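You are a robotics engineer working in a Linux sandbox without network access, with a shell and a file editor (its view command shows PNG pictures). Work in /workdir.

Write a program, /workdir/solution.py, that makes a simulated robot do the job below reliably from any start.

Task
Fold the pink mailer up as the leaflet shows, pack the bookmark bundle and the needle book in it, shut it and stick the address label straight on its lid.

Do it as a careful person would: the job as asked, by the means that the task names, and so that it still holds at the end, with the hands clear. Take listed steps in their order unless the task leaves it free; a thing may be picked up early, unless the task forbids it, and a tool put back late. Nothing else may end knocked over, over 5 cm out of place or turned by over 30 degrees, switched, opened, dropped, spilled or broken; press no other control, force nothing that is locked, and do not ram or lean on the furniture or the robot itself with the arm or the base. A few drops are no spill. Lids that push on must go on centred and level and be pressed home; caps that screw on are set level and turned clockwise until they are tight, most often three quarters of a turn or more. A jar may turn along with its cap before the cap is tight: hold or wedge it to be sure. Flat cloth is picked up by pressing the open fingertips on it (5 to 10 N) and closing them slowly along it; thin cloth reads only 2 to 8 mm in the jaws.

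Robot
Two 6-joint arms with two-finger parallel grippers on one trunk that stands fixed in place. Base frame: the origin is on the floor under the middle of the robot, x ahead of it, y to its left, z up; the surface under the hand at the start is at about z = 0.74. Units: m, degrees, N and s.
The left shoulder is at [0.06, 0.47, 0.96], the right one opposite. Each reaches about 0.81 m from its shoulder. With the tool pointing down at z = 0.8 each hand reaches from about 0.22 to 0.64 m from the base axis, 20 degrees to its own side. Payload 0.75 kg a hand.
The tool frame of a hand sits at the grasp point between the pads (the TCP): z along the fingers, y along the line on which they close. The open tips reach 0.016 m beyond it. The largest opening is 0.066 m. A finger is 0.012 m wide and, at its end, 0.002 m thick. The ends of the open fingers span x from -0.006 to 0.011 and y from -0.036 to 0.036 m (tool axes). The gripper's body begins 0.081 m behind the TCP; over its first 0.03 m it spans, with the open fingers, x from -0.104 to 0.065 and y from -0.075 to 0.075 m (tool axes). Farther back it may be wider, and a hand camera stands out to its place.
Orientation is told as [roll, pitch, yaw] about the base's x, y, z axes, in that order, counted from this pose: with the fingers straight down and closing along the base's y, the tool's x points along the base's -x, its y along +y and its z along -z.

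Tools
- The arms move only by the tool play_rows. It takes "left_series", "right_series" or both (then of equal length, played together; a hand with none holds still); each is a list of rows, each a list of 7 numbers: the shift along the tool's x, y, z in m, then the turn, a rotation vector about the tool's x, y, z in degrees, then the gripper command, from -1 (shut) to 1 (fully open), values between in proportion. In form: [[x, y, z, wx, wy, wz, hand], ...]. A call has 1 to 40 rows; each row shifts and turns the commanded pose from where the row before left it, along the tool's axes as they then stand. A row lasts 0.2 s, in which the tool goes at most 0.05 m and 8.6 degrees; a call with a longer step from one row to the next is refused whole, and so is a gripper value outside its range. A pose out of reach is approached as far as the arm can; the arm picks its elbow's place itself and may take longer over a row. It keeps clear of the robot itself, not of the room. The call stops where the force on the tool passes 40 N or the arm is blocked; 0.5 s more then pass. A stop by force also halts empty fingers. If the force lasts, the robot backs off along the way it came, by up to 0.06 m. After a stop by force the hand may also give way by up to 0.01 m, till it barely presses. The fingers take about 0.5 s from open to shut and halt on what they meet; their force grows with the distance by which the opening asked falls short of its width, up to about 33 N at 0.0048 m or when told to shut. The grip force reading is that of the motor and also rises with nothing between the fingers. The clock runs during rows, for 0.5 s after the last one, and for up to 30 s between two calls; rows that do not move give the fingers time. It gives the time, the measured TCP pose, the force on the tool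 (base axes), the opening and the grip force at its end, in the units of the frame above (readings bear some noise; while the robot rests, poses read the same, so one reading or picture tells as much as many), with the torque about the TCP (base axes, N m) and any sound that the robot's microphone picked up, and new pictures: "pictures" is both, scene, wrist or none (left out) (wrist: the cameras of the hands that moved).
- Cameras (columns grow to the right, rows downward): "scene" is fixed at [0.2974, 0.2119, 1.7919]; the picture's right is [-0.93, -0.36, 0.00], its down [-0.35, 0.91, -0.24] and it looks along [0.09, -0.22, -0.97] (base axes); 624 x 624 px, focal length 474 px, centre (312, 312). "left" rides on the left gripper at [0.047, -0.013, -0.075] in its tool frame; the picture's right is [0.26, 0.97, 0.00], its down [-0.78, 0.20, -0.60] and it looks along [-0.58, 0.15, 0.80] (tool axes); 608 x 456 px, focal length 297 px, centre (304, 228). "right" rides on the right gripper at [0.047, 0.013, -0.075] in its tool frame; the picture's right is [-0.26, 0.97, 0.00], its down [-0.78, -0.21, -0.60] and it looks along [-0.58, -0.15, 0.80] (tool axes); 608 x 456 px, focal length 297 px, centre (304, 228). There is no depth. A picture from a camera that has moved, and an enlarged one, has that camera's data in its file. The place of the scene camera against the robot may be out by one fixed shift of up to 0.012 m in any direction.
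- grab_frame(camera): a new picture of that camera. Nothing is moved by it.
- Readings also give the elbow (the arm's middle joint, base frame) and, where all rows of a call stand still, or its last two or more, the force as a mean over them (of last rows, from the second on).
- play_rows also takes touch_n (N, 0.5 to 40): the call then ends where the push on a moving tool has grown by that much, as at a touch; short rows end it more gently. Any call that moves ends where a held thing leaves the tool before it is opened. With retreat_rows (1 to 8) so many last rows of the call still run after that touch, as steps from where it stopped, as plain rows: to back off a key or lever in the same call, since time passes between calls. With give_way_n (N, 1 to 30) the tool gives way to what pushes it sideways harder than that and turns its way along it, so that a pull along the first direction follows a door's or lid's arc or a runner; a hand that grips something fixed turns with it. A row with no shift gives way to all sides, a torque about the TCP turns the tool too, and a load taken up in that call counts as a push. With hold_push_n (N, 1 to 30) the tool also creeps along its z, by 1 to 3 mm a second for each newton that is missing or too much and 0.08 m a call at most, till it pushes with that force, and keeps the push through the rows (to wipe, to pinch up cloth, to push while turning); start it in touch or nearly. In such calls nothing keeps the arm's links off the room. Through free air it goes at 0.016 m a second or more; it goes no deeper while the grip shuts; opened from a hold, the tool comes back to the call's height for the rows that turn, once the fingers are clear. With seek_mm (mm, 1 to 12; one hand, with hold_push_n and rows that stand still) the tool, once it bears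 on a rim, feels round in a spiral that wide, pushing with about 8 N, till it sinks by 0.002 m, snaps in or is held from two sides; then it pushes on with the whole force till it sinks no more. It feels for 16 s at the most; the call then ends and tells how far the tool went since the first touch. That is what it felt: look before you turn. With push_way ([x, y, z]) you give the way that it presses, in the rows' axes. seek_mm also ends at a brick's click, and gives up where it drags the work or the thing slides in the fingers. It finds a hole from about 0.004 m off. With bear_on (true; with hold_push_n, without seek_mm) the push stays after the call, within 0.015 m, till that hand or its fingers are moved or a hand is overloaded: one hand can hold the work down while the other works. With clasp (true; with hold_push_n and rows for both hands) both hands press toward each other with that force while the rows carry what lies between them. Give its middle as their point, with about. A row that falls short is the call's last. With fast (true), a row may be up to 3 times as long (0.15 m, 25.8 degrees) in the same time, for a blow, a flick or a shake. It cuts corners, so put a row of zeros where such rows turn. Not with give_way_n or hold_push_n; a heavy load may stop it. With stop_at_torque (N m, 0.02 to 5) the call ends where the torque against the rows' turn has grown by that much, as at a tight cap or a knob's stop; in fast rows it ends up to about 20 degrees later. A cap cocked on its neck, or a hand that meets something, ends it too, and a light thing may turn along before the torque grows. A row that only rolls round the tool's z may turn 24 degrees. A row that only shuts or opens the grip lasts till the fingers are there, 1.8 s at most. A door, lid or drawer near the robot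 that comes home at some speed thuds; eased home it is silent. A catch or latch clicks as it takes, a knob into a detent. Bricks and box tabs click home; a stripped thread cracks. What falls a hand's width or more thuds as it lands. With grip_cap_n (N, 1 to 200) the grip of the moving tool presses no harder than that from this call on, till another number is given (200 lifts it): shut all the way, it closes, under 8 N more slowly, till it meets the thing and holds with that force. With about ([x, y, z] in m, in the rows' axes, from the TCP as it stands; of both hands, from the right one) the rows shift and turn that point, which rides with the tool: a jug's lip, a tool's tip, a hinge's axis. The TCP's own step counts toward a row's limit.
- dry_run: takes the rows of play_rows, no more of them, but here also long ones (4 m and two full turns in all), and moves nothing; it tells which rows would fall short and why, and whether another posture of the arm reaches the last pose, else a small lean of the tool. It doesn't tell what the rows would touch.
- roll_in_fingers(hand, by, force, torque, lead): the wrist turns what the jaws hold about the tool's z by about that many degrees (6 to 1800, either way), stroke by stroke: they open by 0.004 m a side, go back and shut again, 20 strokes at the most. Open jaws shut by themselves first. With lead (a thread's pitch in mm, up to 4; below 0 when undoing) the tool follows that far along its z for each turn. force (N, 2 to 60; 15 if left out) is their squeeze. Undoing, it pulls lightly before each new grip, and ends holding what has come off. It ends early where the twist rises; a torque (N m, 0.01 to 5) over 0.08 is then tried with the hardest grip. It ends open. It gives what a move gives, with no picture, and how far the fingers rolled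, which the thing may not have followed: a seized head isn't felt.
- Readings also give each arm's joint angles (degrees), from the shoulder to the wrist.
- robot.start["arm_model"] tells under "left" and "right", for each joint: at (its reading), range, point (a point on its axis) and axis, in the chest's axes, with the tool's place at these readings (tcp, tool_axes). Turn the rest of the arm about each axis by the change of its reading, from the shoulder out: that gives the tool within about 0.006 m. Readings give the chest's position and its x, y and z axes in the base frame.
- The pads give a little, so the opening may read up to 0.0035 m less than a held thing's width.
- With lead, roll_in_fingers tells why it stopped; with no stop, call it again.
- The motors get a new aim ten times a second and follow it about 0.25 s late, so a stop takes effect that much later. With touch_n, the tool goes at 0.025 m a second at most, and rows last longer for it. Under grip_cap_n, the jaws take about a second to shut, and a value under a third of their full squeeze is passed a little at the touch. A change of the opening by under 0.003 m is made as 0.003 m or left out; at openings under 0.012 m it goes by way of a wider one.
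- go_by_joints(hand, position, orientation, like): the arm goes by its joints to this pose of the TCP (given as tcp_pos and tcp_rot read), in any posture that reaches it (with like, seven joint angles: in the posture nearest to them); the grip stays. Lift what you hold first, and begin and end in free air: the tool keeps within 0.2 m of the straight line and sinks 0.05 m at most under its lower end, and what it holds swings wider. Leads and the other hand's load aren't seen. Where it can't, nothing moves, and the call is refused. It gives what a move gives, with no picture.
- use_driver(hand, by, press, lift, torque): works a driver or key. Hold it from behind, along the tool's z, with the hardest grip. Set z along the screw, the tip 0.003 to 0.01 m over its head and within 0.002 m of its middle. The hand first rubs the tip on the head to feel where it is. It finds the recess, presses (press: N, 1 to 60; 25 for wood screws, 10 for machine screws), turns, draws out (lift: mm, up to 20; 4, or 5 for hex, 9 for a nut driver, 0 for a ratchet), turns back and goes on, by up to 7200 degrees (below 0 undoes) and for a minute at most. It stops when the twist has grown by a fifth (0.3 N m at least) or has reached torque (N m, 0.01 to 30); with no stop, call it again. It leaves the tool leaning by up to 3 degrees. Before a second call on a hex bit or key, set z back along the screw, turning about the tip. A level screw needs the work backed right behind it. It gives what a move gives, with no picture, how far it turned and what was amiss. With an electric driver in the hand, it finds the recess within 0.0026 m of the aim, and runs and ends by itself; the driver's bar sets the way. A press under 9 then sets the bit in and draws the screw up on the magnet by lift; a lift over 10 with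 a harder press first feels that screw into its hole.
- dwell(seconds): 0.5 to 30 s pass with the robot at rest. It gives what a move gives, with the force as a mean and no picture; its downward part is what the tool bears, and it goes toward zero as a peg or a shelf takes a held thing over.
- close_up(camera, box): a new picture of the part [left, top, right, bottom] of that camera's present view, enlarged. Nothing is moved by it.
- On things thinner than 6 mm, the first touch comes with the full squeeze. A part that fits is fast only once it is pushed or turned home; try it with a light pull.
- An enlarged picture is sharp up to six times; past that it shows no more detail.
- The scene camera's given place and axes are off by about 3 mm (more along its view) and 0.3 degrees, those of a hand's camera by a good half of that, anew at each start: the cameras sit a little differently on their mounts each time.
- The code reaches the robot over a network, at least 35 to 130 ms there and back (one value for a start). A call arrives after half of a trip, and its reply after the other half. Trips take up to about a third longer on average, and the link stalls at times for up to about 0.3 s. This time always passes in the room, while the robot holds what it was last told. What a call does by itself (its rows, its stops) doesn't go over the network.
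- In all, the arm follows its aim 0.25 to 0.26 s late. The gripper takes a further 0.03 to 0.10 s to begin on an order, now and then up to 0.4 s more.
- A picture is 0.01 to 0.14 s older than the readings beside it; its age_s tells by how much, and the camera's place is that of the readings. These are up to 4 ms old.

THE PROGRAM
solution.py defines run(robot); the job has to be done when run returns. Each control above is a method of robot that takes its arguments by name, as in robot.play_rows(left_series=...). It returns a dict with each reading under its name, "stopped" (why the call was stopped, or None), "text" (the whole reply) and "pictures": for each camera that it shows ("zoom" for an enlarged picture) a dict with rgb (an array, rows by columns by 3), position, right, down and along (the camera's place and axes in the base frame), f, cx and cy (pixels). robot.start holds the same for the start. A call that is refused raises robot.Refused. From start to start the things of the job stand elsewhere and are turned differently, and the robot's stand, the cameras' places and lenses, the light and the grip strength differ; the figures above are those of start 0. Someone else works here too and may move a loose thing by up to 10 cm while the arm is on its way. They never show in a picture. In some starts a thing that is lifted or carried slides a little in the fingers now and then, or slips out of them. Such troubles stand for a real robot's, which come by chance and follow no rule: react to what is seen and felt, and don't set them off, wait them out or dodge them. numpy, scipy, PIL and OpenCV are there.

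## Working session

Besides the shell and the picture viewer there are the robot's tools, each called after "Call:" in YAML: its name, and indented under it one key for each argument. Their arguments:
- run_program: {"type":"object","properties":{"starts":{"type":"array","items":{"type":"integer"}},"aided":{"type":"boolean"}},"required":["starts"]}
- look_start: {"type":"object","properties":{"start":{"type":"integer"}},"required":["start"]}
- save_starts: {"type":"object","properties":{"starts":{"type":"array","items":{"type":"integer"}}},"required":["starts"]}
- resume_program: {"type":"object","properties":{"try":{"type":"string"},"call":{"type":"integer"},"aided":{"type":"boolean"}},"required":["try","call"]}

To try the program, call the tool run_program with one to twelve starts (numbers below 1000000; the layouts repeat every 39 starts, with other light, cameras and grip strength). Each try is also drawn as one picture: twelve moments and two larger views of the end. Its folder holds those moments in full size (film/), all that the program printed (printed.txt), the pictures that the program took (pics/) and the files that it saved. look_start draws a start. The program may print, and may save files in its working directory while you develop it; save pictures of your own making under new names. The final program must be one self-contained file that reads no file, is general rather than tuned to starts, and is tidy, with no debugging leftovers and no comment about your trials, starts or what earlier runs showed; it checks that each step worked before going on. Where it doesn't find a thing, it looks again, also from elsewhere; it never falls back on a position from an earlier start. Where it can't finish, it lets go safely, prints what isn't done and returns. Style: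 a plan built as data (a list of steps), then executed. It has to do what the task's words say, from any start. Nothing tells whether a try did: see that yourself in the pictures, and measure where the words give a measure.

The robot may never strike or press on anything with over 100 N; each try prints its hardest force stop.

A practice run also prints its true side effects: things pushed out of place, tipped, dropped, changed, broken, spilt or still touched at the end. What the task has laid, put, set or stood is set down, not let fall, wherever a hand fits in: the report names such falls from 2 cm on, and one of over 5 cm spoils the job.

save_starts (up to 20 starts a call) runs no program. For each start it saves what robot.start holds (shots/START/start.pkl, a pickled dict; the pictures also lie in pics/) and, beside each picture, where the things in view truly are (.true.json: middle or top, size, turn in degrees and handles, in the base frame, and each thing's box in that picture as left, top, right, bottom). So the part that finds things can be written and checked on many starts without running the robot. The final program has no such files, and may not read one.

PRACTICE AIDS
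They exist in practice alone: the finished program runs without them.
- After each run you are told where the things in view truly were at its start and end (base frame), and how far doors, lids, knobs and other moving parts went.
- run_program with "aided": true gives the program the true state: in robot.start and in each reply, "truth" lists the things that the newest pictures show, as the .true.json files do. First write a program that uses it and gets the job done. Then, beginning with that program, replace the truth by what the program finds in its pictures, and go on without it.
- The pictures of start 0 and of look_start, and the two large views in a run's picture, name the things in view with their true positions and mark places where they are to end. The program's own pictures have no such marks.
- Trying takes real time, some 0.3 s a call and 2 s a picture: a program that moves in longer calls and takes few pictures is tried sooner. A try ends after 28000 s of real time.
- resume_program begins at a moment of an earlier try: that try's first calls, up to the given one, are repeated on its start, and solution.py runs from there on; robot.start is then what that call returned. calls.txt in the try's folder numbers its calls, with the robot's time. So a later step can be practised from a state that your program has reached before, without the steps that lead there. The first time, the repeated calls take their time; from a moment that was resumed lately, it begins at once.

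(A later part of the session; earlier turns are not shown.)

```bash
cd /workdir && cmp solution.py tmp/final_v4.py && echo same && python3 tmp/ends.py 121; ls -la tmp/sheet.png tmp/sheet2.png; cat tmp/ends.py
```

```text
same
-rw-r--r-- 1 agent agent 1830819 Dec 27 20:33 tmp/sheet.png
-rw-r--r-- 1 agent agent 1436344 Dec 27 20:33 tmp/sheet2.png
"""python3 tmp/ends.py RUN -> tmp/sheet.png (label close-ups), tmp/sheet2.png (packed, before shutting)"""
import sys,glob,cv2,numpy as np,os,re
def pinkbox(im):
    f=cv2.GaussianBlur(im.astype('f4'),(0,0),1); b,g,r=np.log(f+12).transpose(2,0,1); m=((r+b-2*g>.12)&(r>b)).astype('u1')
    m=cv2.morphologyEx(m,cv2.MORPH_CLOSE,np.ones((25,25),'u1')); n,l,st,c=cv2.connectedComponentsWithStats(m); k=1+np.argmax(st[1:,4]); x,y,w,h,_=st[k]; s=int(max(w,h)*.62); cx,cy=x+w//2,y+h//2
    im=cv2.copyMakeBorder(im,s,s,s,s,0); return im[cy:cy+2*s,cx:cx+2*s]
def purple(im):
    f=cv2.GaussianBlur(im.astype('f4'),(0,0),1); b,g,r=np.log(f+12).transpose(2,0,1); return ((r+b-2*g>.35)&(r<b)&(f.max(2)>50)).sum()
A=[];B=[]
for d in sorted(glob.glob(f'/workdir/runs/{int(sys.argv[1]):03d}_start*')):
    def key(p): return int(os.path.basename(p).split('_')[0])
    L=sorted(glob.glob(d+'/pics/*_left.png'),key=key); Z=sorted(glob.glob(d+'/pics/*_zoom.png'),key=key)
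    a=cv2.resize(pinkbox(cv2.imread(L[-1])),(320,320),interpolation=cv2.INTER_CUBIC)
    best=None
    for p in L[::-1][:40]:
        im=cv2.imread(p)
        if purple(im)>4500: best=im; break
    b=cv2.resize(best if best is not None else np.zeros((456,608,3),'u1'),(320,240))
    for im,out in((a,A),(b,B)): cv2.putText(im,d.split('_')[-1],(4,16),0,.55,(0,255,255),2); out.append(im)
for ims,name in((A,'sheet'),(B,'sheet2')):
    ims+= [np.zeros_like(ims[0])]*(-len(ims)%4); cv2.imwrite(f'/workdir/tmp/{name}.png',np.vstack([np.hstack(ims[i:i+4]) for i in range(0,len(ims),4)]))
```

View /workdir/tmp/sheet.png

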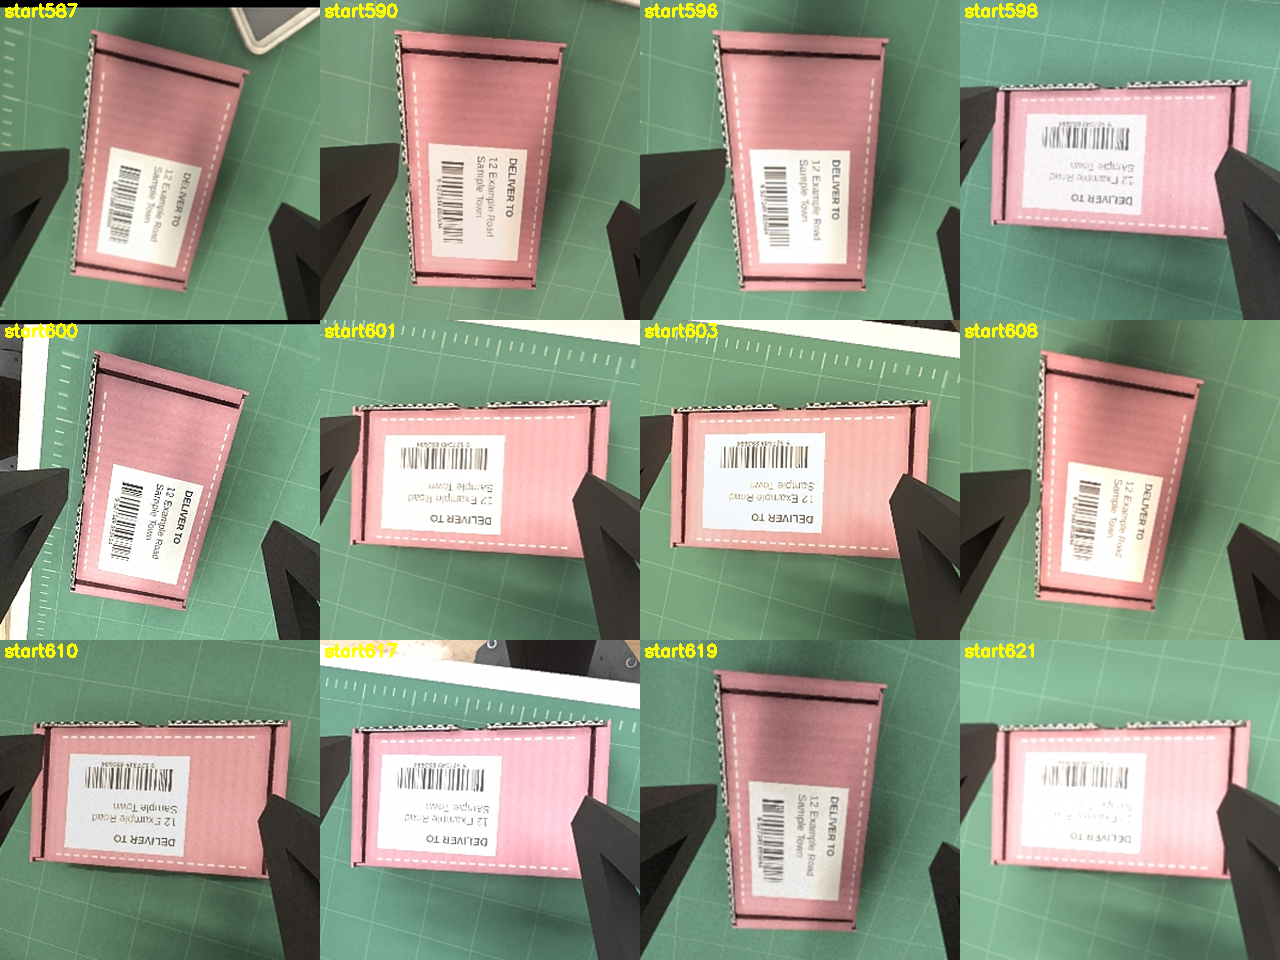

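View /workdir/tmp/sheet2.png

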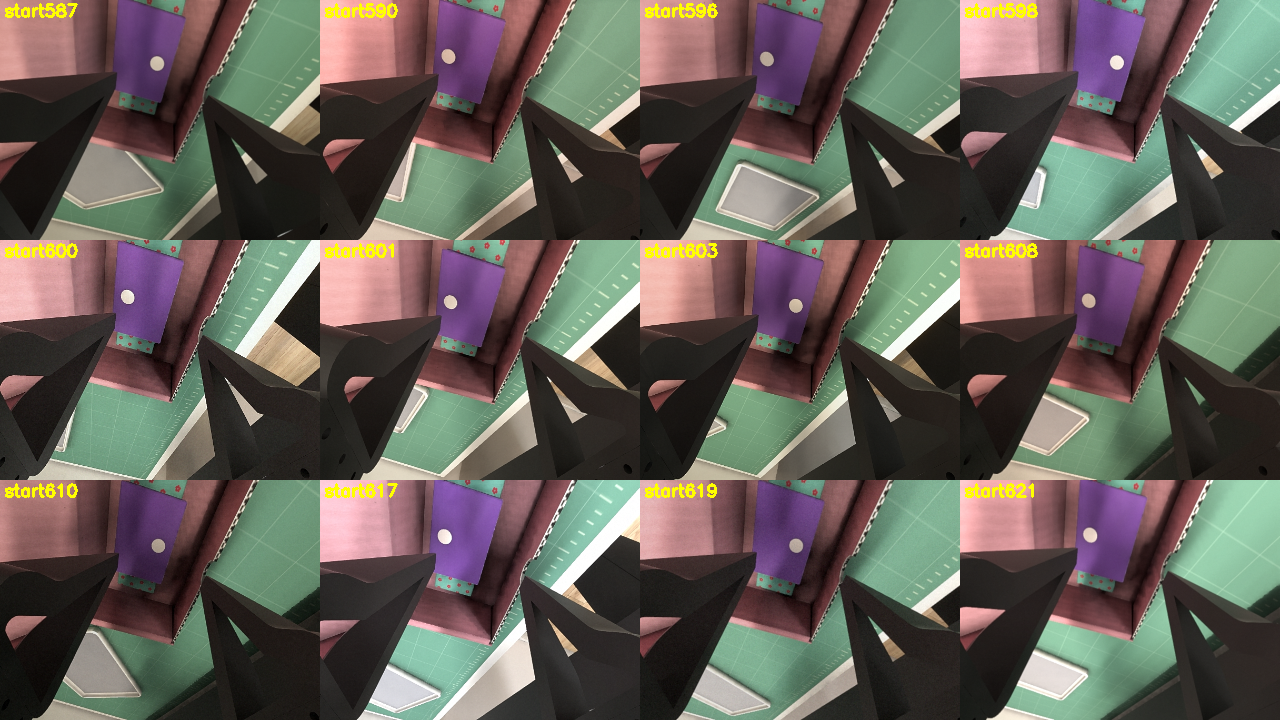

